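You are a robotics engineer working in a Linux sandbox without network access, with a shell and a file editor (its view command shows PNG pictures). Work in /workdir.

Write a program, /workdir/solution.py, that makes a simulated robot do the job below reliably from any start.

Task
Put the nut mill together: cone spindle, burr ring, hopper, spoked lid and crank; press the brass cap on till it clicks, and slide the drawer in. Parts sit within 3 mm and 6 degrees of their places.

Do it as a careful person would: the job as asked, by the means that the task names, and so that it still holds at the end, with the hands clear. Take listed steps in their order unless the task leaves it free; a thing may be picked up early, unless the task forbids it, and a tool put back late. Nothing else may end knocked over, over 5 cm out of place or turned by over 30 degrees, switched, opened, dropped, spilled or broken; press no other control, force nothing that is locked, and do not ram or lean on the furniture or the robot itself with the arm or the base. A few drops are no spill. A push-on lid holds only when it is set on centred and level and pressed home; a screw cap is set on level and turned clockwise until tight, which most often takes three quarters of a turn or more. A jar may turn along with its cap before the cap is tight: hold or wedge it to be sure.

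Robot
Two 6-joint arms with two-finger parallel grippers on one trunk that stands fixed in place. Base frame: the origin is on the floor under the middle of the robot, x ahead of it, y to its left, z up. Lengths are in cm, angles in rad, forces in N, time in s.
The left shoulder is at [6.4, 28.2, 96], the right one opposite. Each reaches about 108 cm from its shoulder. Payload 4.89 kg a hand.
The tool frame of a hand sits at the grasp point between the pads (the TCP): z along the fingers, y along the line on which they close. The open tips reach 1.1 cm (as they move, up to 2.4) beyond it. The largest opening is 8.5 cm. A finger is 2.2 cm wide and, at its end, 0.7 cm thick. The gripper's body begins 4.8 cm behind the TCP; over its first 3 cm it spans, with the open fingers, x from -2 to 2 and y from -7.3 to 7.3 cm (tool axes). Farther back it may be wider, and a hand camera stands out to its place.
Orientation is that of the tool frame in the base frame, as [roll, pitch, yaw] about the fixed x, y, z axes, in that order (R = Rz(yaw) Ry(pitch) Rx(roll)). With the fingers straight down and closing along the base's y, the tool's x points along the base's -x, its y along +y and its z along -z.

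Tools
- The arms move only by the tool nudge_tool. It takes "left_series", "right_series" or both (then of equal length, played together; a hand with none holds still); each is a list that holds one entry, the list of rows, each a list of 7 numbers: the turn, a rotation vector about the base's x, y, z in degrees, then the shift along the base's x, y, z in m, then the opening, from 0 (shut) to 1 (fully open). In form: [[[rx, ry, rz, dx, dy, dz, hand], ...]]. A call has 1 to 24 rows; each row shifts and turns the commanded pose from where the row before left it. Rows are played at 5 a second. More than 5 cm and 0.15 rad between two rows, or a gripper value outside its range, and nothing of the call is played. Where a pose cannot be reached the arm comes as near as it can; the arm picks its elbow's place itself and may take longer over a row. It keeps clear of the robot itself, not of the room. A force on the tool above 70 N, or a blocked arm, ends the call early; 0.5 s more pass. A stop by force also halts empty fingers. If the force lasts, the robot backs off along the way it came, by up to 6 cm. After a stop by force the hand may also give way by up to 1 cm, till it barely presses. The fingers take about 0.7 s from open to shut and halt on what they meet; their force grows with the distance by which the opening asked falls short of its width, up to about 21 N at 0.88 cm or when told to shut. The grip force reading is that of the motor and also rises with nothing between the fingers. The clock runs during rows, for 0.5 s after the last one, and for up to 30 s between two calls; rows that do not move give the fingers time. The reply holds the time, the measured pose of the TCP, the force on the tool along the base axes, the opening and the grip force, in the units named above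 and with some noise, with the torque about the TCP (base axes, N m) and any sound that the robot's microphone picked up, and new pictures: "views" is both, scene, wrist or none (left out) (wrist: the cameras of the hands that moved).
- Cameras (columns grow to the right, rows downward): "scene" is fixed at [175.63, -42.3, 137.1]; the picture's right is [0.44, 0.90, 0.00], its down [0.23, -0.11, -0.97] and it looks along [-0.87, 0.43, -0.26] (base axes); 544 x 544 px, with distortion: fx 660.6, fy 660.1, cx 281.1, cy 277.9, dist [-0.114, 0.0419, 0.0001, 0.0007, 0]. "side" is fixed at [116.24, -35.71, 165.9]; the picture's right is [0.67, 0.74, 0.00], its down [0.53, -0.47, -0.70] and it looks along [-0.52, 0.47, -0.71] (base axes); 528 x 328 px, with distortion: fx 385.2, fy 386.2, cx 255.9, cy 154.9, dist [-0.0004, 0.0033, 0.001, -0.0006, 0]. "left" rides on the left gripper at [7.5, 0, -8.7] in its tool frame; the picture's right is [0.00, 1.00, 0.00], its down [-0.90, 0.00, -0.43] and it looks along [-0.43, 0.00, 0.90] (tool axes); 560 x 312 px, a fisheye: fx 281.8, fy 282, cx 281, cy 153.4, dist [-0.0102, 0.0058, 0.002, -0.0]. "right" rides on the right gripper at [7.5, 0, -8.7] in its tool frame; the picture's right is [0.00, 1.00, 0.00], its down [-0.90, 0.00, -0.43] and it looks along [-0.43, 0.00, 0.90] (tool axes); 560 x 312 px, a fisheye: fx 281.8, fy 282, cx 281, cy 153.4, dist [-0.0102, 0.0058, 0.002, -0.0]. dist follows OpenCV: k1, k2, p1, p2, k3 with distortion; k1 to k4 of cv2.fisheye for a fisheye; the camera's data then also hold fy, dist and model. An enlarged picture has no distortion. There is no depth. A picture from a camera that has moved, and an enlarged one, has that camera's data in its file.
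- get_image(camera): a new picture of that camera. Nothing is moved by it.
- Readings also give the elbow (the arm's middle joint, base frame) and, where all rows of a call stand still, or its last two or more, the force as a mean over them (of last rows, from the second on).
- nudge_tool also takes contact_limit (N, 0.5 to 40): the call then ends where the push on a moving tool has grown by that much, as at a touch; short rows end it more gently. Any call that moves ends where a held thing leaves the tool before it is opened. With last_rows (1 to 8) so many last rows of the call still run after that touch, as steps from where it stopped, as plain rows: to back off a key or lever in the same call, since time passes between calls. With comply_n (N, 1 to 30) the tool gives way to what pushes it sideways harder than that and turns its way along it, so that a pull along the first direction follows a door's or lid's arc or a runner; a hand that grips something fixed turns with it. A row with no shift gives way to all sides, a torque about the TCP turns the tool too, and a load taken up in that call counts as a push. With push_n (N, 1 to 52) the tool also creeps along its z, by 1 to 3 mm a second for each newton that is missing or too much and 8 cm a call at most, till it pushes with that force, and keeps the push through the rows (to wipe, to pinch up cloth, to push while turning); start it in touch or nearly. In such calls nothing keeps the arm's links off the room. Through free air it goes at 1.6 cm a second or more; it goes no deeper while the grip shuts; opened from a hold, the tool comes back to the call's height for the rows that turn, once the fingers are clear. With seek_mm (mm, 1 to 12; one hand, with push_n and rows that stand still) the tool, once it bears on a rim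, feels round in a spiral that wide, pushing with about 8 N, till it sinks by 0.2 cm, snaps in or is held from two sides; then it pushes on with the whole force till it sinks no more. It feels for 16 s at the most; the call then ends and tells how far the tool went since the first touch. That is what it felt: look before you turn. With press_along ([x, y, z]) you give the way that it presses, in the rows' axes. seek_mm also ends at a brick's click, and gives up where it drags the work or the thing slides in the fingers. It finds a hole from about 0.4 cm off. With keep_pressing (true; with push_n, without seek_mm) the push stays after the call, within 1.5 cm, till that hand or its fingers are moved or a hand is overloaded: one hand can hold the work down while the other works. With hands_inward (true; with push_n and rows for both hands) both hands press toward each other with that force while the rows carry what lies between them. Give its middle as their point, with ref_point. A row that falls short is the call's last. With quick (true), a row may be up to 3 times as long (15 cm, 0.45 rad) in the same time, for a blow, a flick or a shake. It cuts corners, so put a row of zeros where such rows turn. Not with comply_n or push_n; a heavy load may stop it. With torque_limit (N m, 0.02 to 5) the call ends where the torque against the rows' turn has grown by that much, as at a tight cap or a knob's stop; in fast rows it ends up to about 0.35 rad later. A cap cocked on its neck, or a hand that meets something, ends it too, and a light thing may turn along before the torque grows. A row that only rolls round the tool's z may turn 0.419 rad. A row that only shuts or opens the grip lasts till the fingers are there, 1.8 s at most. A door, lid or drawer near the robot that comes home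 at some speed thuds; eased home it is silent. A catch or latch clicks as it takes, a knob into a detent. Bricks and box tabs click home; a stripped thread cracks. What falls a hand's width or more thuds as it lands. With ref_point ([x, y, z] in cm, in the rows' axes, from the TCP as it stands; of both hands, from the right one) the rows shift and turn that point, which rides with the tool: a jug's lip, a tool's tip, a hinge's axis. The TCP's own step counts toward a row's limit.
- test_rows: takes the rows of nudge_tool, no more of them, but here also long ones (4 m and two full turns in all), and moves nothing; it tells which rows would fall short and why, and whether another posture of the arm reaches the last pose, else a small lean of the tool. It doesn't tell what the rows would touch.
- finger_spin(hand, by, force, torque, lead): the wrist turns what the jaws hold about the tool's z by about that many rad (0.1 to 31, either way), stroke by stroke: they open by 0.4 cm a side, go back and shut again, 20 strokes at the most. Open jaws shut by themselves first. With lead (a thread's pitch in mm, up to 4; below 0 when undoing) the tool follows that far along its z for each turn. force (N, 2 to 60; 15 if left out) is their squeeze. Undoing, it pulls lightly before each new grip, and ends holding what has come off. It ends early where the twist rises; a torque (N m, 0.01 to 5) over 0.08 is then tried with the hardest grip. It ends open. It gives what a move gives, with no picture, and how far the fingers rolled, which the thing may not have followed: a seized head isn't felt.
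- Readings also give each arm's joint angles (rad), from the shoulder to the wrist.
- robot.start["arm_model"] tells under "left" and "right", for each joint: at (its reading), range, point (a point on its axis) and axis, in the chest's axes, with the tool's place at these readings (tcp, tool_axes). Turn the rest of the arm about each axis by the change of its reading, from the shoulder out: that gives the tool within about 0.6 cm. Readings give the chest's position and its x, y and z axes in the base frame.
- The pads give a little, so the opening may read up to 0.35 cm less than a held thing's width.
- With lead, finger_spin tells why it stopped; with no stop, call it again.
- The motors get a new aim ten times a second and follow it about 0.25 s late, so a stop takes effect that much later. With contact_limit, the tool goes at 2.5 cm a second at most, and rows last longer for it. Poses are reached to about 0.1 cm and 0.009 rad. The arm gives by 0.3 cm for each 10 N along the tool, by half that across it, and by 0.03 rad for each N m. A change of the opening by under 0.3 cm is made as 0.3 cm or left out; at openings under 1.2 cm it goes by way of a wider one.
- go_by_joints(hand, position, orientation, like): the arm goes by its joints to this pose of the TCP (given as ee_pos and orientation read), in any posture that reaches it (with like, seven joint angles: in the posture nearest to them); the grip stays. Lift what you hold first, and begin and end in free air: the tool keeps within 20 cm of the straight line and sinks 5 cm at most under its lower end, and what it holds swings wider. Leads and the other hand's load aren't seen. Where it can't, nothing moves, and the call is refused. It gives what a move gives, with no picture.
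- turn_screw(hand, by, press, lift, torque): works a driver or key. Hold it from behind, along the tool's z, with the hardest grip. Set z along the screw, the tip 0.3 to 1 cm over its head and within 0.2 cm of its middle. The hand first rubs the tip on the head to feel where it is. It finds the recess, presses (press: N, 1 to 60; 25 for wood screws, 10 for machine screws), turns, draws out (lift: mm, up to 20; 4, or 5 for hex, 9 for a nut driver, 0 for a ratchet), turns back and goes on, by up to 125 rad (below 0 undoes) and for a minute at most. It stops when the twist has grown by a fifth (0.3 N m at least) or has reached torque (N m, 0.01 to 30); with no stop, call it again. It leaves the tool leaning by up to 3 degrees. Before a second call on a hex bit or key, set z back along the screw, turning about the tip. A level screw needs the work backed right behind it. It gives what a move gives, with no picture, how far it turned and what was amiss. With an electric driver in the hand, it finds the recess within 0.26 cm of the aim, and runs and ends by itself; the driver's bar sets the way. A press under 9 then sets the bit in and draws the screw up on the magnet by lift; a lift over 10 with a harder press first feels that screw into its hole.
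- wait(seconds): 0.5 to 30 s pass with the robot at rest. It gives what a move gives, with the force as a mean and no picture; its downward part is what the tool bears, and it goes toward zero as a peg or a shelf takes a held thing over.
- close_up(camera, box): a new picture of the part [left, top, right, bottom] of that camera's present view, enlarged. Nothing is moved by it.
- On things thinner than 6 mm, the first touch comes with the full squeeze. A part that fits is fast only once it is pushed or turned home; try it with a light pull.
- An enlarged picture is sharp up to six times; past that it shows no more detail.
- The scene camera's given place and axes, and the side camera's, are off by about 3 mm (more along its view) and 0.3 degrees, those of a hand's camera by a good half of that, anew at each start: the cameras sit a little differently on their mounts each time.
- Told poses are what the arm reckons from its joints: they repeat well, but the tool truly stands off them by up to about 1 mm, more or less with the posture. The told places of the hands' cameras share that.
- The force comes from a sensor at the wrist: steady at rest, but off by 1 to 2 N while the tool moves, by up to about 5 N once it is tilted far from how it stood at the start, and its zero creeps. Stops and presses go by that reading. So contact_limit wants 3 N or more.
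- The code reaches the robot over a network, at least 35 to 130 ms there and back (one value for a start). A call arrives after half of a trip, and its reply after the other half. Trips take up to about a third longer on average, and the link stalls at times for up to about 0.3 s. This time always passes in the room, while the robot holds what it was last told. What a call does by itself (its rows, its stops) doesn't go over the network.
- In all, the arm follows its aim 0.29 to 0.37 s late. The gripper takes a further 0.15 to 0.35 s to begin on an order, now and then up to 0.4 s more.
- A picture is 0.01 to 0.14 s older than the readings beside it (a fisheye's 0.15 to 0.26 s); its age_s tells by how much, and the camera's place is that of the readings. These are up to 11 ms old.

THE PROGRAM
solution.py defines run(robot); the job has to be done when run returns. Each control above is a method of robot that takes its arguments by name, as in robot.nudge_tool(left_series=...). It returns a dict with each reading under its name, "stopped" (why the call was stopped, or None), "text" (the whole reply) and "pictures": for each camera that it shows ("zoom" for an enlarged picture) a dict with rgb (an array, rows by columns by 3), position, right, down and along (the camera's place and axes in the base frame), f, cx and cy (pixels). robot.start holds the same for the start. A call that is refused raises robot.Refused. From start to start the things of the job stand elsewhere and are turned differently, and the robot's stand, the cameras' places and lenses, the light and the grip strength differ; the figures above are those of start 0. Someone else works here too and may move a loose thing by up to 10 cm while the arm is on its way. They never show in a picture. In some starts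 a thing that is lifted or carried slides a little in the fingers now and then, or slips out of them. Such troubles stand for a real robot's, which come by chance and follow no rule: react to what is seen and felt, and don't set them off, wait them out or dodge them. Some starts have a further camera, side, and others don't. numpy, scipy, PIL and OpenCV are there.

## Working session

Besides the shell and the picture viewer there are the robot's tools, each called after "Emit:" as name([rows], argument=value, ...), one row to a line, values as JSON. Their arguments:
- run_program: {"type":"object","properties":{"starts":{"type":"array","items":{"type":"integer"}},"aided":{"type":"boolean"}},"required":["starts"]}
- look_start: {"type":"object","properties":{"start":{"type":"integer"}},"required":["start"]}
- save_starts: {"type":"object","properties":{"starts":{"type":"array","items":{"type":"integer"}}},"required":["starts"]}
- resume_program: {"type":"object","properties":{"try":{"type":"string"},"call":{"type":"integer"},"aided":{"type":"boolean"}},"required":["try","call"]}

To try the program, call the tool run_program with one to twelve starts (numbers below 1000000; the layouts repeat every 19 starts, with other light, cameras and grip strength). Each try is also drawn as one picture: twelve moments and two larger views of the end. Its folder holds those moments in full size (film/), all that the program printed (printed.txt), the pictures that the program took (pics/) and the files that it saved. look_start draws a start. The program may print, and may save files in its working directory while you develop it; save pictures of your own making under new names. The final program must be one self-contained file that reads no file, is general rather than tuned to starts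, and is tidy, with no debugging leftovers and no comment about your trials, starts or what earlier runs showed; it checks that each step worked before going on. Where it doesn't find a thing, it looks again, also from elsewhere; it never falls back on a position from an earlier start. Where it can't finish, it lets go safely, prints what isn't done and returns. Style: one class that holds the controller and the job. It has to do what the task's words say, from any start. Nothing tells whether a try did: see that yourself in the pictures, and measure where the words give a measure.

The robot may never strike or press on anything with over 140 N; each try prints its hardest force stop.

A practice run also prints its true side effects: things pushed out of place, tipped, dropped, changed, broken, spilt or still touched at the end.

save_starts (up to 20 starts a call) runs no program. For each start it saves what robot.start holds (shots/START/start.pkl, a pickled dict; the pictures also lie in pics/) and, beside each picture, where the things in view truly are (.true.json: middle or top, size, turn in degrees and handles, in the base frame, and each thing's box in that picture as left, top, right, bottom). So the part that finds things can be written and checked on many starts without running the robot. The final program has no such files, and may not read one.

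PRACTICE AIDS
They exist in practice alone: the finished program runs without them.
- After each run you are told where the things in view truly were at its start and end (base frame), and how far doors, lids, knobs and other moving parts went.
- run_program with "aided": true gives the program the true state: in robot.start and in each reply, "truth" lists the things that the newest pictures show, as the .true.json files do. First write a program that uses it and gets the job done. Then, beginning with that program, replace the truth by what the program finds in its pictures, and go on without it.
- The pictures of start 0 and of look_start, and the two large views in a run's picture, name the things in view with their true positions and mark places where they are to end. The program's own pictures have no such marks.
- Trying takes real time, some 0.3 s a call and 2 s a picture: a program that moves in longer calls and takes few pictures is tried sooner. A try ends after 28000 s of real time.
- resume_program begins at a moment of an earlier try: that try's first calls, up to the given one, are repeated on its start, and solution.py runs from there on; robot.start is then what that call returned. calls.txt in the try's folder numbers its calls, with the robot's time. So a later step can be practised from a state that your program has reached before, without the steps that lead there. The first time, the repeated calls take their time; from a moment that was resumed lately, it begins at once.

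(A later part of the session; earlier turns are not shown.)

View /tmp/o.png

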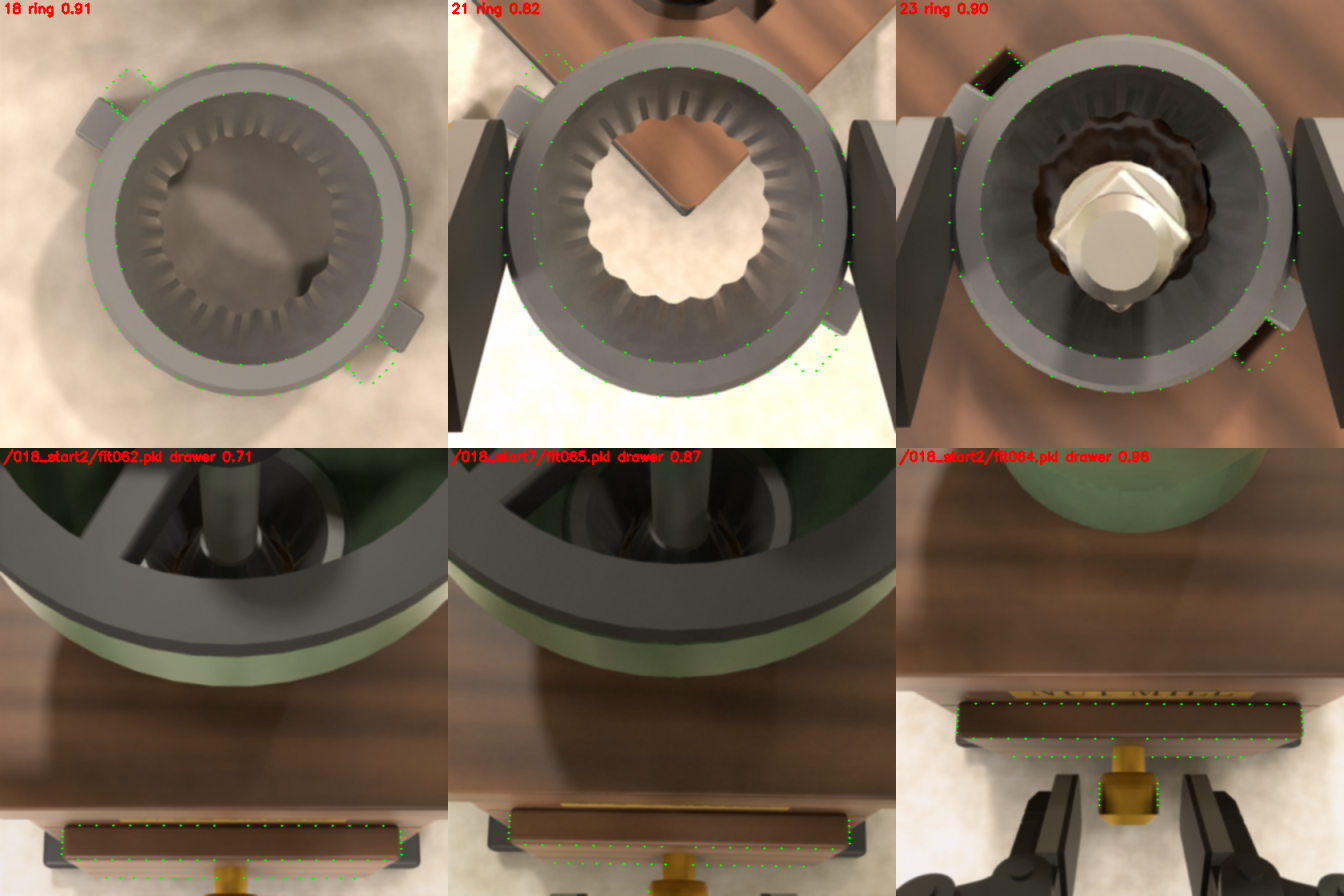

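```bash
cd /workdir; wc src/*.py; ls; ls tools dev runs
```

```text
  330  1795 14353 src/a_geometry.py
  286  1860 14679 src/b_vision.py
  120   897  5987 src/c_arm.py
  916  5353 46424 src/d_job.py
 1652  9905 81443 total
dev
dev.sh
mk.sh
pics
runs
shots
solution.py
src
src_c4
start0
tools
dev:
base.py
e1.py
e2.py
e3.py
e4.py
e5.py
trace.py

runs:
002_start4
003_start13
004_start13
006_start13
007_start10
007_start3
007_start6
007_start8
008_start13
009_start13
010_start13
010_start32
011_start32
011_start51
012_start32
013_start32
014_start32
015_start0
015_start1
015_start6
015_start8
016_start0
016_start1
016_start6
016_start8
017_start16
017_start2
017_start3
017_start7
018_start16
018_start2
018_start5
018_start7

tools:
all.py
cmap.py
data.py
ed.py
fv.py
lib.py
meas.py
metro.py
mont.py
off.py
restock.py
sum.sh
summ.py
tile.py
```

```bash
cd /workdir; cat src/a_geometry.py
```

```text
"""Puts the nut mill together. Lengths are in cm, angles in degrees, forces in N.

The hand cameras find every part by matching a model of its edges. A part is measured again in
the fingers, next to its seat and by the same camera, so that the camera's own errors cancel.
"""
from collections import namedtuple
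from contextlib import contextmanager
from functools import lru_cache

import cv2
import numpy as np
from scipy.sparse.csgraph import connected_components, dijkstra
from scipy.spatial import cKDTree
from scipy.spatial.transform import Rotation

COUNTER = 90.0
UP = np.array([0.0, 0.0, 1.0])
SIDE = {"left": 1, "right": -1}


# ---------------------------------------------------------------- poses (4 x 4 matrices)

def shift(x=0.0, y=0.0, z=0.0):
    pose = np.eye(4)
    pose[:3, 3] = x, y, z
    return pose


def turn(x=0.0, y=0.0, z=0.0):
    """The pose for a rotation vector."""
    pose = np.eye(4)
    pose[:3, :3] = Rotation.from_rotvec([x, y, z], degrees=True).as_matrix()
    return pose


def turn_between(start, end):
    return Rotation.from_matrix(end[:3, :3] @ start[:3, :3].T).as_rotvec(degrees=True)


def inverse(pose):
    return np.linalg.inv(pose)


def apply(pose, points):
    return np.asarray(points, float) @ pose[:3, :3].T + pose[:3, 3]


def wrap(angle, period=360.0):
    return (angle + period / 2) % period - period / 2


def bearing(vector):
    return np.degrees(np.arctan2(vector[1], vector[0]))


def lean(pose):
    return np.degrees(np.arccos(np.clip(pose[2, 2], -1, 1)))


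def upright(pose):
    return shift(*pose[:3, 3]) @ turn(z=bearing(pose[:3, 0]))


def compass(radius, step):
    """Level offsets of that length, one every `step` degrees."""
    angles = np.radians(np.arange(0, 360, step))
    return radius * np.c_[np.cos(angles), np.sin(angles), 0 * angles]


def unit(vectors):
    return vectors / (np.linalg.norm(vectors, axis=-1, keepdims=True) + 1e-12)


# ---------------------------------------------------------------- models of the parts

Box = namedtuple("Box", "low high")
Lathe = namedtuple("Lathe", "profile frame")
Shape = namedtuple("Shape", "solids cuts edges flanks paint")

# Colours as log(green / red), log(blue / green).
WALNUT, BEECH, BRASS = (-0.29, -0.23), (-0.19, -0.29), (-0.23, -0.68)
GREEN, STEEL = (0.13, -0.26), (-0.04, -0.06)


def box(x0, x1, y0, y1, z0, z1):
    return Box(np.array([x0, y0, z0]), np.array([x1, y1, z1]))


def lathe(*profile, frame=np.eye(4)):
    """A body of revolution about the frame's z, from its outline of (radius, height) pairs."""
    return Lathe(np.array(profile, float), frame)


def rod(radius, z0, z1, frame=np.eye(4)):
    return lathe((0, z0), (radius, z0), (radius, z1), (0, z1), frame=frame)


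def circle(radius, z, frame=np.eye(4)):
    """Edge samples are rows of a point and its tangent."""
    angle = np.linspace(0, 2 * np.pi, int(16 + 10 * radius), endpoint=False)
    cos, sin, zero = np.cos(angle), np.sin(angle), np.zeros_like(angle)
    points = apply(frame, np.c_[radius * cos, radius * sin, zero + z])
    return np.c_[points, np.c_[-sin, cos, zero] @ frame[:3, :3].T]


def line(start, end):
    start, end = np.array(start, float), np.array(end, float)
    count = int(4 + 1.2 * np.linalg.norm(end - start))
    steps = (np.arange(count)[:, None] + 1.0) / (count + 1)
    return np.c_[start + steps * (end - start), np.tile(unit(end - start), (count, 1))]


def mirrored(edges):
    return np.vstack([edges, edges * [1, -1, 1, 1, -1, 1]])


def chain(z, *corners):
    """Level edges through the corners, and their mirror image in y."""
    return mirrored(np.vstack([line((*a, z), (*b, z)) for a, b in zip(corners, corners[1:])]))


def pads(opening, tip):
    """The fingers' pale side faces, as the hand's camera sees them."""
    inner, outer, back = opening / 2 + 0.11, opening / 2 + 0.74, tip - 3.65
    edges = [line((1.1, y, tip - 0.4), (1.1, y, back)) for y in (inner, outer)]
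    edges += [line((x, inner, z), (x, outer, z)) for x, z in ((1.1, back), (0.98, tip))]
    return Shape([box(-1, 1, inner, outer, back, tip - 0.2)], (), mirrored(np.vstack(edges)), (), ())


def around(edges, step):
    """The edges, repeated every `step` degrees about z."""
    return np.vstack([(edges.reshape(-1, 3) @ turn(z=a)[:3, :3].T).reshape(-1, 6)
                      for a in range(0, 360, step)])


def square(half, z):
    return around(line((half, -half, z), (half, half, z)), 90)


def shape(solids, edges, paint, flanks=(), cuts=()):
    """flanks: lathes whose outline shows as an edge. paint: (edge samples, colour) pairs."""
    spots = [np.c_[where[:, :3], np.tile(colour, (len(where), 1))] for where, colour in paint]
    return Shape(solids, cuts, np.vstack(edges), flanks, np.vstack(spots))


LUG = (0.375, 2.55), (0.375, 3.29), (-0.375, 3.29), (-0.375, 2.55)
CRANK_KNOB = shift(x=8.0)
DRAWER_KNOB = shift(6.17, 0, 2.2) @ turn(y=90)

# Each origin is under the part's axis or middle. The case's slot and the drawer's knob face +x.
SHAPES = {
    "case": shape(
        [box(-6.4, 6.4, -6.4, 6.4, 0, 0.7), box(-5.55, 5.55, -5.55, 5.55, 0.7, 7.4),
         box(-6.08, 6.08, -6.08, 6.08, 7.4, 8.5)],
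        [square(6.08, 8.5), circle(2.67, 8.5), circle(2, 7.3), circle(0.91, 6.45),
         circle(0.55, 6.45), square(6.44, 0.68), line((5.55, -3.6, 4.82), (5.55, 3.6, 4.82)),
         chain(8.5, (0.48, 2.6), (0.48, 3.41), (-0.48, 3.41), (-0.48, 2.6))],
        [(square(4.5, 8.5), WALNUT), (line((5.55, -2.8, 5.8), (5.55, 2.8, 5.8)), BRASS),
         (line((-5.55, -2.8, 5.8), (-5.55, 2.8, 5.8)), WALNUT)],
        cuts=[rod(2.67, 7.3, 20), rod(2, 6.45, 20), box(-0.48, 0.48, -3.41, 3.41, 7.3, 20),
              box(-4.6, 20, -3.75, 3.75, 0.7, 4.82)]),
    "block": shape(
        [box(-3.18, 3.18, -3.18, 3.18, 0, 1.8)], [square(3.18, 1.8)], [(square(2.6, 1.8), BEECH)]),
    "spindle": shape(
        [rod(0.39, 0, 1.3), lathe((0, 1.3), (1.75, 1.3), (1.75, 1.42), (0.7, 4.6), (0, 4.6)),
         rod(0.6, 4.6, 10.95), box(-0.39, 0.39, -0.39, 0.39, 10.95, 12.4),
         lathe((0, 12.4), (0.35, 12.4), (0.35, 13.13), (0.25, 13.25), (0, 13.25))],
        [circle(1.75, 1.42), circle(0.7, 4.6), circle(0.6, 10.95), square(0.39, 12.4),
         circle(0.35, 13.13), circle(0.25, 13.25)],
        [(circle(1.25, 3), STEEL), (circle(0.55, 8)[::3], STEEL)],
        flanks=[lathe((1.75, 1.42), (0.7, 4.6)), lathe((0.6, 4.6), (0.6, 10.95)),
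                lathe((0.35, 12.4), (0.35, 13.13))]),
    "ring": shape(
        [lathe((1.8, 0), (2.58, 0), (2.58, 2.28), (2.46, 2.4), (2.1, 2.4), (1.5, 0.9)),
         box(-0.37, 0.37, 2, 3.29, 0, 1.06), box(-0.37, 0.37, -3.29, -2, 0, 1.06)],
        [circle(2.585, 2.28), circle(2.1, 2.4), circle(2.58, 0), circle(1.85, 0),
         chain(1.06, *LUG), chain(0, *LUG)],
        [(circle(2.3, 2.4), STEEL), (circle(2.53, 1.5), STEEL), (circle(2.2, 0), STEEL)],
        flanks=[lathe((2.58, 0), (2.58, 2.28))]),
    "hopper": shape(
        [lathe((2.66, 0), (3.03, 0), (3.03, 1.15), (4.95, 4.28), (4.95, 5.5), (4.68, 5.5),
               (4.6, 5.4), (4.6, 4.3), (2.66, 1.2))],
        [circle(4.955, 5.5), circle(4.68, 5.5), circle(2.66, 1.2), circle(2.66, 0.13),
         circle(4.95, 4.28), circle(4.6, 4.3), circle(3.03, 0)],
        [(circle(3.7, 3), GREEN), (circle(4.8, 5.5), GREEN), (circle(4, 2.7), GREEN)],
        flanks=[lathe((3.03, 1.15), (4.95, 4.28))]),
    "lid": shape(
        [lathe((4, 0), (4.35, 0), (4.52, 0.3), (4.52, 0.75), (5, 0.75), (5, 1.1), (4, 1.1)),
         lathe((0.65, 0), (1.3, 0), (1.3, 2.6), (0.84, 2.6), (0.65, 2.42)),
         *(rod(0.45, 1.2, 4.1, turn(z=a) @ shift(z=0.42) @ turn(y=90)) for a in (0, 120, 240))],
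        [circle(5, 1.1), circle(5, 0.75), circle(4, 1.1), circle(4, 0), circle(1.3, 2.6),
         circle(0.84, 2.6), circle(0.65, 2.42), circle(0.65, 0),
         around(chain(0.85, (1.3, 0.41), (4, 0.41)), 120)],
        [(circle(4.5, 1.1), STEEL), (circle(4.2, 0), STEEL)],
        flanks=[lathe((1.3, 1.1), (1.3, 2.6))]),
    "crank": shape(
        [rod(1.21, 0, 1.48), box(0, 8.7, -0.7, 0.7, 0, 0.5),
         lathe((0, 0.5), (0.7, 0.5), (1.25, 2), (1.25, 3), (0.7, 4), (0, 4), frame=CRANK_KNOB)],
        [circle(1.21, 1.48), circle(1.21, 0.15), square(0.44, 1.48), chain(0.5, (1, 0.7), (7, 0.7)),
         circle(1.25, 2.5, CRANK_KNOB)],
        [(circle(0.6, 4, CRANK_KNOB), WALNUT), (circle(1.2, 2.5, CRANK_KNOB), WALNUT),
         (line((1.5, 0, 0.5), (6, 0, 0.5)), STEEL), (circle(1.16, 0.8)[::2], STEEL)],
        flanks=[lathe((1.21, 0), (1.21, 1.48))],
        cuts=[box(-0.44, 0.44, -0.44, 0.44, -1, 2)]),
    "cap": shape(
        [lathe((0.36, 0), (1.05, 0), (1.05, 1.42), (0.6, 1.82), (0, 1.82), (0, 1), (0.36, 1))],
        [circle(1.05, 1.42), circle(0.6, 1.82), circle(1.05, 0.03), circle(0.5, 0)],
        [(circle(0.85, 1.6), BRASS), (circle(1, 0.7), BRASS), (circle(0.8, 0), BRASS)],
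        flanks=[lathe((1.05, 0), (1.05, 1.42))]),
    "drawer": shape(
        [box(-4.62, 5.22, -3.6, 3.6, 0, 3.5), box(5.22, 6.17, -4.6, 4.6, 0, 4.4),
         rod(0.4, 0, 0.8, DRAWER_KNOB), rod(0.9, 0.8, 2.2, DRAWER_KNOB)],
        [chain(3.5, (-4.62, 0), (-4.62, 3.6), (5.22, 3.6)),
         chain(3.5, (-4.15, 0), (-4.15, 3.12), (4.69, 3.12), (4.69, 0)),
         chain(4.4, (5.22, 0), (5.22, 4.6), (6.17, 4.6), (6.17, 0)),
         chain(0.05, (-4.62, 0), (-4.62, 3.6), (5.22, 3.6)), chain(0.1, (6.17, 0), (6.17, 4.6))],
        [(chain(3.5, (-4.4, 0), (-4.4, 3.4), (4.9, 3.4)), BEECH),
         (line((5.7, -4, 4.4), (5.7, 4, 4.4)), WALNUT), (line((7.1, 0, 3.1), (8, 0, 3.1)), BRASS)],
        flanks=[lathe((0.9, 0.9), (0.9, 1.9), frame=DRAWER_KNOB)],
        cuts=[box(-4.15, 4.69, -3.12, 3.12, 0.47, 20)]),
}


def solid_distance(solid, points):
    """Signed distance from a box or a lathe, below zero inside."""
    if isinstance(solid, Box):
        over = np.maximum(solid.low - points, points - solid.high)
        return np.linalg.norm(np.maximum(over, 0), axis=1) + np.minimum(over.max(axis=1), 0)
    local = apply(inverse(solid.frame), points)
    r, z = np.hypot(local[:, 0], local[:, 1]), local[:, 2]
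    nearest, inside = np.full(len(r), np.inf), np.zeros(len(r), bool)
    for (r0, z0), (r1, z1) in zip(solid.profile, np.roll(solid.profile, -1, axis=0)):
        if r0 or r1:
            dr, dz = r1 - r0, z1 - z0
            t = np.clip(((r - r0) * dr + (z - z0) * dz) / (dr * dr + dz * dz), 0, 1)
            nearest = np.minimum(nearest, np.hypot(r - r0 - t * dr, z - z0 - t * dz))
            if dz:
                inside ^= ((z0 > z) != (z1 > z)) & (r < r0 + (z - z0) * dr / dz)
    return np.where(inside, -nearest, nearest)


def bounds(model):
    corners = []
    for solid in model.solids:
        if isinstance(solid, Box):
            corners += [solid.low, solid.high]
        else:
            r, (z0, z1) = solid.profile[:, 0].max(), np.sort(solid.profile[:, 1])[[0, -1]]
            corners += list(apply(solid.frame, [(-r, -r, z0), (r, r, z1)]))
    return Box(np.min(corners, axis=0), np.max(corners, axis=0))


def skin(model):
    """Points about 1.5 cm apart on the edges of a part's solids."""
    points = []
    for solid in model.solids:
        if isinstance(solid, Box):
            ticks = [np.linspace(a, b, int((b - a) / 1.5) + 2) for a, b in zip(*solid)]
            grid = np.stack(np.meshgrid(*ticks), axis=-1).reshape(-1, 3)
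            points += list(grid[((grid == solid.low) | (grid == solid.high)).sum(axis=1) >= 2])
        else:
            points += [p for r, z in solid.profile if r for p in circle(r, z, solid.frame)[::3, :3]]
    return np.array(points)[np.unique(np.round(points), axis=0, return_index=True)[1]]


def middle_of(model):
    return np.mean(bounds(model), axis=0)


def radius_of(model):
    low, high = bounds(model)
    return (high - low).max() / 2


def laid(model, turned):
    """The pose of a part that is turned so and rests on the ground with its middle over the origin."""
    x, y, _ = apply(turned, middle_of(model))
    return shift(-x, -y, -apply(turned, skin(model))[:, 2].min()) @ turned


def distance(model, pose, points, within=0.0):
    """Signed distance from a part; farther off than `within`, that from the box around it."""
    local = apply(inverse(pose), np.reshape(points, (-1, 3)))
    result = solid_distance(bounds(model), local)
    near = result <= within
    if near.any():
        exact = np.min([solid_distance(solid, local[near]) for solid in model.solids], axis=0)
        for cut in model.cuts:
            exact = np.maximum(exact, -solid_distance(cut, local[near]))
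        result[near] = exact
    return result.reshape(np.shape(points)[:-1])


def outline(flank, eye):
    """The two lines along which a cone or cylinder turns away from the eye."""
    x, y, z = apply(inverse(flank.frame), eye)
    (r0, z0), (r1, z1) = flank.profile
    cos = (r0 + (r1 - r0) * (z - z0) / (z1 - z0)) / (np.hypot(x, y) + 1e-9)
    lines = []
    if abs(cos) < 0.6:
        for angle in np.arctan2(y, x) + np.arccos(cos) * np.array([1, -1]):
            ends = [(r * np.cos(angle), r * np.sin(angle), h) for r, h in flank.profile]
            lines.append(line(*apply(flank.frame, ends)))
    return lines


def unhidden(points, eye, bodies, balls=()):
    """Which points the eye sees past the (model, pose) bodies and the (x, y, z, radius) balls."""
    rays = unit(eye - points)
    steps = np.r_[0.12, 0.2, np.arange(0.3, 20, 0.2)]
    probes = points[:, None] + rays[:, None] * steps[:, None]
    beyond = steps > np.linalg.norm(eye - points, axis=1)[:, None]
    seen = np.ones(len(points), bool)
    for model, pose in bodies:
        seen[seen] = ((distance(model, pose, probes[seen]) > -0.02) | beyond[seen]).all(axis=1)
    if len(balls):
        to_ball = balls[None, :, :3] - points[:, None]
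        along = np.maximum((to_ball * rays[:, None]).sum(axis=2), 0)
        miss = np.linalg.norm(to_ball - along[..., None] * rays[:, None], axis=2)
        seen &= (miss > balls[:, 3]).all(axis=1)
    return seen


def seen_edges(model, pose, eye, bodies=(), balls=()):
    """The edge samples, in the part's frame, that can be seen from the eye."""
    local_eye = apply(inverse(pose), eye)
    edges = np.vstack([model.edges] + [e for f in model.flanks for e in outline(f, local_eye)])
    return edges[unhidden(apply(pose, edges[:, :3]), eye, [(model, pose), *bodies], balls)]
```

```bash
cd /workdir; cat src/b_vision.py
```

```text
# ---------------------------------------------------------------- measuring a part in pictures

# camera: its pose (x right, y down, z ahead). light: log of the colours. edges: per pixel, the
# edge's strength (0 to 1) times the cosine and sine of twice its normal's angle.
View = namedtuple("View", "camera focal centre light edges faint balls")
Fit = namedtuple("Fit", "pose support")


def make_view(picture, camera, balls):
    light = cv2.GaussianBlur(np.log(picture["rgb"].astype(np.float32) + 20), (0, 0), 1.1)
    gx, gy = (cv2.Sobel(light, cv2.CV_32F, *order, scale=1 / 8) for order in ((1, 0), (0, 1)))
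    doubled = np.dstack([(gx * gx - gy * gy).mean(axis=2), (2 * gx * gy).mean(axis=2)])
    power = np.linalg.norm(doubled, axis=2, keepdims=True)
    faint = max(2.5 * np.sqrt(np.median(power)), 0.006)
    ahead = apply(inverse(camera), balls[:, :3])[:, 2] > balls[:, 3]
    return View(camera, picture["f"], np.array([picture["cx"], picture["cy"]]), light,
                (doubled / (power + faint ** 2)).astype(np.float32), faint, balls[ahead])


def project(view, points):
    local = apply(inverse(view.camera), points)
    return view.centre + view.focal * local[..., :2] / np.maximum(local[..., 2:], 0.1)


def in_frame(view, pixels):
    return ((pixels > 4) & (pixels < np.array(view.light.shape[1::-1]) - 5)).all(axis=-1)


def sample(image, pixels, border=cv2.BORDER_CONSTANT):
    return cv2.remap(image, pixels.astype(np.float32), None, cv2.INTER_LINEAR, borderMode=border)


def chroma(light):
    return np.diff(light, axis=-1)


def colour_likeness(found, wanted):
    return np.exp(-((found - wanted) ** 2).sum(axis=-1) / (2 * 0.16 ** 2))


def moved(frame, change):
    """The motion for a shift and a turn along the frame's axes."""
    return frame @ shift(*change[:3]) @ turn(*change[3:]) @ inverse(frame)


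def sight(view, edges, pose, frame):
    """Pixels and normals of edge samples, and how far each way of moving shifts them across."""
    points, tangents = apply(pose, edges[:, :3]), edges[:, 3:] @ pose[:3, :3].T
    pixels = project(view, points)
    normals = unit(project(view, points + 0.01 * tangents) - pixels) @ [[0, 1], [-1, 0]]
    slopes = [((project(view, apply(moved(frame, 0.01 * way), points)) - pixels) * normals).sum(1)
              for way in np.eye(6)]
    return pixels, normals, np.transpose(slopes) / 0.01


def samples_in_view(model, pose, view, bodies):
    edges = seen_edges(model, pose, view.camera[:3, 3], bodies, view.balls)
    points = apply(pose, edges[:, :3])
    end_on = np.abs((unit(points - view.camera[:3, 3]) * (edges[:, 3:] @ pose[:3, :3].T)).sum(1))
    return edges[in_frame(view, project(view, points)) & (end_on < 0.97)]


def best_on_grid(pose, frame, reach, view, edges):
    """Tries a grid of changes up to `reach`. Returns the best one and the reach left after it."""
    _, normals, slopes = sight(view, edges, pose, frame)
    rate = np.percentile(np.abs(slopes), 95, axis=0) + 1e-6
    step = 2.0
    while np.prod(2 * np.round(rate * reach / step) + 1) > 9000:
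        step *= 1.1
    counts = np.round(rate * reach / step).astype(int)
    axes = [np.arange(-n, n + 1) * step / r for n, r in zip(counts, rate)]
    changes = np.stack(np.meshgrid(*axes), axis=-1).reshape(-1, 6)
    turns = Rotation.from_rotvec(changes[:, 3:], degrees=True).as_matrix().transpose(0, 2, 1)
    local = inverse(frame) @ pose
    points = apply(local, edges[:, :3]) @ turns + changes[:, None, :3]
    pixels = project(view, apply(frame, points))
    ahead = project(view, apply(frame, points + 0.01 * edges[:, 3:] @ local[:3, :3].T @ turns))
    tx, ty = np.moveaxis(unit(ahead - pixels), -1, 0)
    field = sample(cv2.GaussianBlur(view.edges, (0, 0), 0.45 * step), pixels)
    score = (field[..., 0] * (ty * ty - tx * tx) - field[..., 1] * 2 * tx * ty).mean(axis=1)
    score *= 1 - 0.1 * ((changes / (reach + 1e-6)) ** 2).sum(axis=1)
    return changes[score.argmax()], np.minimum(reach, 1.3 * step / rate)


def nearest_edges(view, pixels, normals, window):
    """For each sample, the offset of the likeliest edge along its normal, and its weight."""
    across = np.arange(-int(2.5 * window) - 2, int(2.5 * window) + 3)
    tangents = normals @ [[0, 1], [-1, 0]]
    middle = pixels[:, None] + normals[:, None] * across[:, None]
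    profile = np.mean([sample(view.light, middle + tangents[:, None] * t, cv2.BORDER_REPLICATE)
                       for t in (-2, 0, 2)], axis=0)
    slope = np.sqrt((np.gradient(profile, axis=1) ** 2).mean(axis=2))
    before, here, after = slope[:, :-2], slope[:, 1:-1], slope[:, 2:]
    offsets = across[1:-1] + 0.5 * (after - before) / np.maximum(2 * here - before - after, 1e-6)
    weights = (here >= before) & (here > after)
    weights = weights * here ** 2 / (here ** 2 + view.faint ** 2)
    weights *= np.exp(-0.5 * (offsets / window) ** 2)
    pick = np.arange(len(pixels)), (weights * here ** 0.3).argmax(axis=1)
    return np.clip(offsets[pick], across[0], across[-1]), weights[pick]


def refine(model, pose, views, spread, frame, bodies, change):
    """Draws the model onto the nearest edges, beginning with that change of its pose."""
    for slack in (3, 3, 2, 2, 1.4, 1.4, 1, 1, 1):
        now, about = moved(frame, change) @ pose, shift(*(frame[:3, :3] @ change[:3])) @ frame
        if slack in (3, 1.4):
            seen = [(view, samples_in_view(model, now, view, bodies)) for view in views]
            seen = [(view, edges) for view, edges in seen if len(edges) >= 12]
        if not seen:
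            return Fit(pose, 0.0)
        normal, wish, found = np.diag(spread ** -2), -change / spread ** 2, []
        for view, edges in seen:
            pixels, normals, slopes = sight(view, edges, now, about)
            per_cm = np.median(np.linalg.norm(slopes[:, :3], axis=1))
            window = max(1.3, 0.025 * per_cm)
            offsets, weights = nearest_edges(view, pixels, normals, slack * window)
            found.append(weights)
            weighted = slopes.T * weights * min(1, 60 / len(edges)) / window ** 2
            normal, wish = normal + weighted @ slopes, wish + weighted @ offsets
        change = change + np.linalg.solve(normal, wish)
    return Fit(moved(frame, change) @ pose, float(np.minimum(np.concatenate(found) / 0.6, 1).mean()))


def fit(model, pose, views, spread, frame=None, bodies=()):
    """Fits a part's pose to the edges in the views.

    spread: how far off the given pose may well be along and about the axes of `frame`, which is
    the part's own if left out. bodies: what else may hide it. The support is the share of the
    model's edges that is found in the pictures. A pose far off has to have clearly more of it.
    """
    frame = pose if frame is None else frame
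    spread = np.array(spread, float) + 1e-4
    change, reach = np.zeros(6), 2.5 * spread
    near = refine(model, pose, views, spread, frame, bodies, change)
    for _ in range(2):
        now = moved(frame, change) @ pose
        edges = samples_in_view(model, now, views[0], bodies)
        if len(edges) < 12:
            return near
        step, reach = best_on_grid(now, shift(*(frame[:3, :3] @ change[:3])) @ frame, reach,
                                   views[0], edges[::1 + len(edges) // 150])
        change += step
    far = refine(model, pose, views, spread, frame, bodies, change)
    return far if far.support > near.support + 0.03 else near


def paint_likeness(model, pose, views, bodies=()):
    """How well the part's colours agree with the views, from 0 to 1; None if none is seen."""
    points, found = apply(pose, model.paint[:, :3]), []
    for view in views:
        pixels = project(view, points)
        seen = in_frame(view, pixels)
        seen &= unhidden(points, view.camera[:3, 3], [(model, pose), *bodies], view.balls)
        colours = chroma(sample(view.light, pixels[None])[0])
        found += list(colour_likeness(colours, model.paint[:, 3:])[seen])
    return float(np.mean(found)) if found else None


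# ---------------------------------------------------------------- finding things on the counter

CELL = 0.2
AREA = Box(np.array([36.0, -48.0]), np.array([114.0, 66.0]))
CELLS = tuple(np.round((AREA.high - AREA.low) / CELL).astype(int))
Layer = namedtuple("Layer", "edges colours counts")


def flatten(view, bodies):
    """A view from above, ready to be fused: its edges with their angles in the base frame, its
    colours, and where neither the hand nor one of the bodies is in the way."""
    free = np.ones(view.light.shape[:2], np.float32)
    depths = apply(inverse(view.camera), view.balls[:, :3])[:, 2]
    for pixel, radius, depth in zip(project(view, view.balls[:, :3]), view.balls[:, 3], depths):
        cv2.circle(free, pixel.astype(int), int(1.15 * view.focal * radius / depth + 4), 0, -1)
    for model, pose in bodies:
        corners = np.stack(np.meshgrid(*zip(*bounds(model))), axis=-1).reshape(-1, 3)
        hull = cv2.convexHull(project(view, apply(pose, corners)).astype(np.int32))
        cv2.fillConvexPoly(free, hull, 0)
    angle = 2 * np.radians(bearing(view.camera[:3, 0]))
    to_base = np.float32([[np.cos(angle), np.sin(angle)], [np.sin(angle), -np.cos(angle)]])
    edges = cv2.GaussianBlur(view.edges, (0, 0), 1.0) @ to_base
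    return view, np.dstack([edges, chroma(view.light)]) * free[..., None], free


def cell_grid(height):
    """Maps a cell's (column, row, 1) to its place. Below the counter, the cells grow with depth."""
    scale = max(1, 1 - height / 40)
    x, y = (AREA.low + AREA.high + scale * (AREA.low - AREA.high)) / 2
    return np.array([[scale * CELL, 0, x], [0, scale * CELL, y], [0, 0, COUNTER + height], [0, 0, 1]])


def fuser(flat_views):
    """Gives a function that lays the views over each other at a height above the counter.
    Edges add up only at their true height."""
    @lru_cache(maxsize=None)
    def layer(height):
        sums, counts = np.zeros((*CELLS[::-1], 4), np.float32), np.zeros(CELLS[::-1], np.float32)
        for view, image, free in flat_views:
            lens = np.c_[view.focal * np.eye(3)[:, :2], [*view.centre, 1]]
            warp = lens @ inverse(view.camera)[:3] @ cell_grid(height)
            for source, total in ((image, sums), (free, counts)):
                total += cv2.warpPerspective(source, warp, CELLS,
                                             flags=cv2.INTER_LINEAR | cv2.WARP_INVERSE_MAP)
        return Layer(sums[..., :2] / (counts[..., None] + 0.3),
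                     sums[..., 2:] / (counts[..., None] + 1e-3), counts)
    return layer


def search(layer, model, rest, yaws, count=5):
    """The likeliest poses of a part that lies as `rest` but for its place and yaw, with scores."""
    overhead = 500 * UP
    edges = seen_edges(model, rest, overhead)
    edges = edges[np.abs(edges[:, 3:] @ rest[2, :3]) < 0.7]
    paint = model.paint[unhidden(apply(rest, model.paint[:, :3]), overhead, [(model, rest)])]
    edges, paint = edges[::1 + len(edges) // 110], paint[::1 + len(paint) // 24]
    (columns, rows), pad = CELLS, 75

    @lru_cache(maxsize=None)
    def edge_map(height, way):
        doubled = -np.float32([np.cos(way * np.pi / 6), np.sin(way * np.pi / 6)])
        return np.pad(layer(height).edges @ doubled, pad)

    @lru_cache(maxsize=None)
    def colour_map(height, wanted):
        return np.pad(colour_likeness(layer(height).colours, np.float32(wanted)), pad)

    def response(kind, point, key):
        j, i = pad + np.round(point[:2] / CELL).astype(int)
        return kind(round(2 * point[2]) / 2, key)[i:i + rows, j:j + columns]

    best, best_yaw = np.full((rows, columns), -1.0), np.zeros((rows, columns))
    for yaw in yaws:
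        pose = turn(z=yaw) @ rest
        form, colour = np.zeros((2, rows, columns), np.float32)
        for point, tangent in zip(apply(pose, edges[:, :3]), edges[:, 3:] @ pose[:3, :3].T):
            form += response(edge_map, point, round(bearing(tangent) / 15) % 12)
        for point, wanted in zip(apply(pose, paint[:, :3]), paint[:, 3:]):
            colour += response(colour_map, point, tuple(wanted))
        score = form / len(edges) * (0.2 + 0.8 * colour / len(paint))
        best_yaw[score > best] = yaw
        best = np.maximum(best, score)
    found = []
    for _ in range(count):
        i, j = np.unravel_index(best.argmax(), best.shape)
        place = AREA.low + CELL * np.array([j, i])
        found.append((best[i, j], shift(*place, COUNTER) @ turn(z=best_yaw[i, j]) @ rest))
        cv2.circle(best, (int(j), int(i)), int(2.5 / CELL), -1, -1)
    return found


def raised_points(flat_views, layer):
    """Points of whatever stands on the counter: edges on whose height several views agree."""
    heights = np.r_[-90, -60, -40, -25, -15, -8, -3, np.arange(0, 13, 0.5)]
    voxels = []
    for view, image, _ in flat_views:
        v, u = 2 * np.array(np.nonzero(np.linalg.norm(image[::2, ::2, :2], axis=2) > 0.3))
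        if not 0 < len(u) < 32000:
            continue
        own = image[v, u, :2]
        rays = np.c_[(np.c_[u, v] - view.centre) / view.focal, u * 0 + 1] @ view.camera[:3, :3].T
        eye, scores, points = view.camera[:3, 3], [], []
        for height in heights:
            points.append(eye + rays * ((COUNTER + height - eye[2]) / rays[:, 2:]))
            grid = cell_grid(height)
            cells = ((points[-1][:, :2] - grid[:2, 2]) / grid[0, 0])[None]
            count = sample(layer(height).counts, cells)[0]
            others = sample(layer(height).edges, cells)[0] * (count[:, None] + 0.3) - own
            scores.append((others * unit(own)).sum(axis=1) / (count + 0.5) * (count > 1.5))
        scores = np.array(scores)
        level = (scores - 0.006 * np.maximum(heights, 0)[:, None]).argmax(axis=0)
        pick = level, np.arange(len(u))
        apart = np.abs(heights[:, None] - heights[level]) > 2
        sure = (heights[level] >= 1) & (scores[pick] > 0.2)
        sure &= scores[pick] > 1.35 * (scores * apart).max(axis=0)
        voxels.append(np.unique(np.round(np.array(points)[pick][sure] / 0.5), axis=0) * 0.5)
    voxels, votes = np.unique(np.vstack(voxels), axis=0, return_counts=True)
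    return voxels[votes >= 3]


def solid_things(points):
    """Drops specks and lone straight lines, which shadows, glints and the floor give rise to."""
    tree = cKDTree(points)
    count, labels = connected_components(tree.sparse_distance_matrix(tree, 1.3), directed=False)
    groups = [points[labels == label] for label in range(count)]
    return np.vstack([points[:0]] + [group for group in groups if len(group) >= 20
                                     and np.linalg.eigvalsh(np.cov(group[:, :2].T))[0] > 0.5 ** 2])
```

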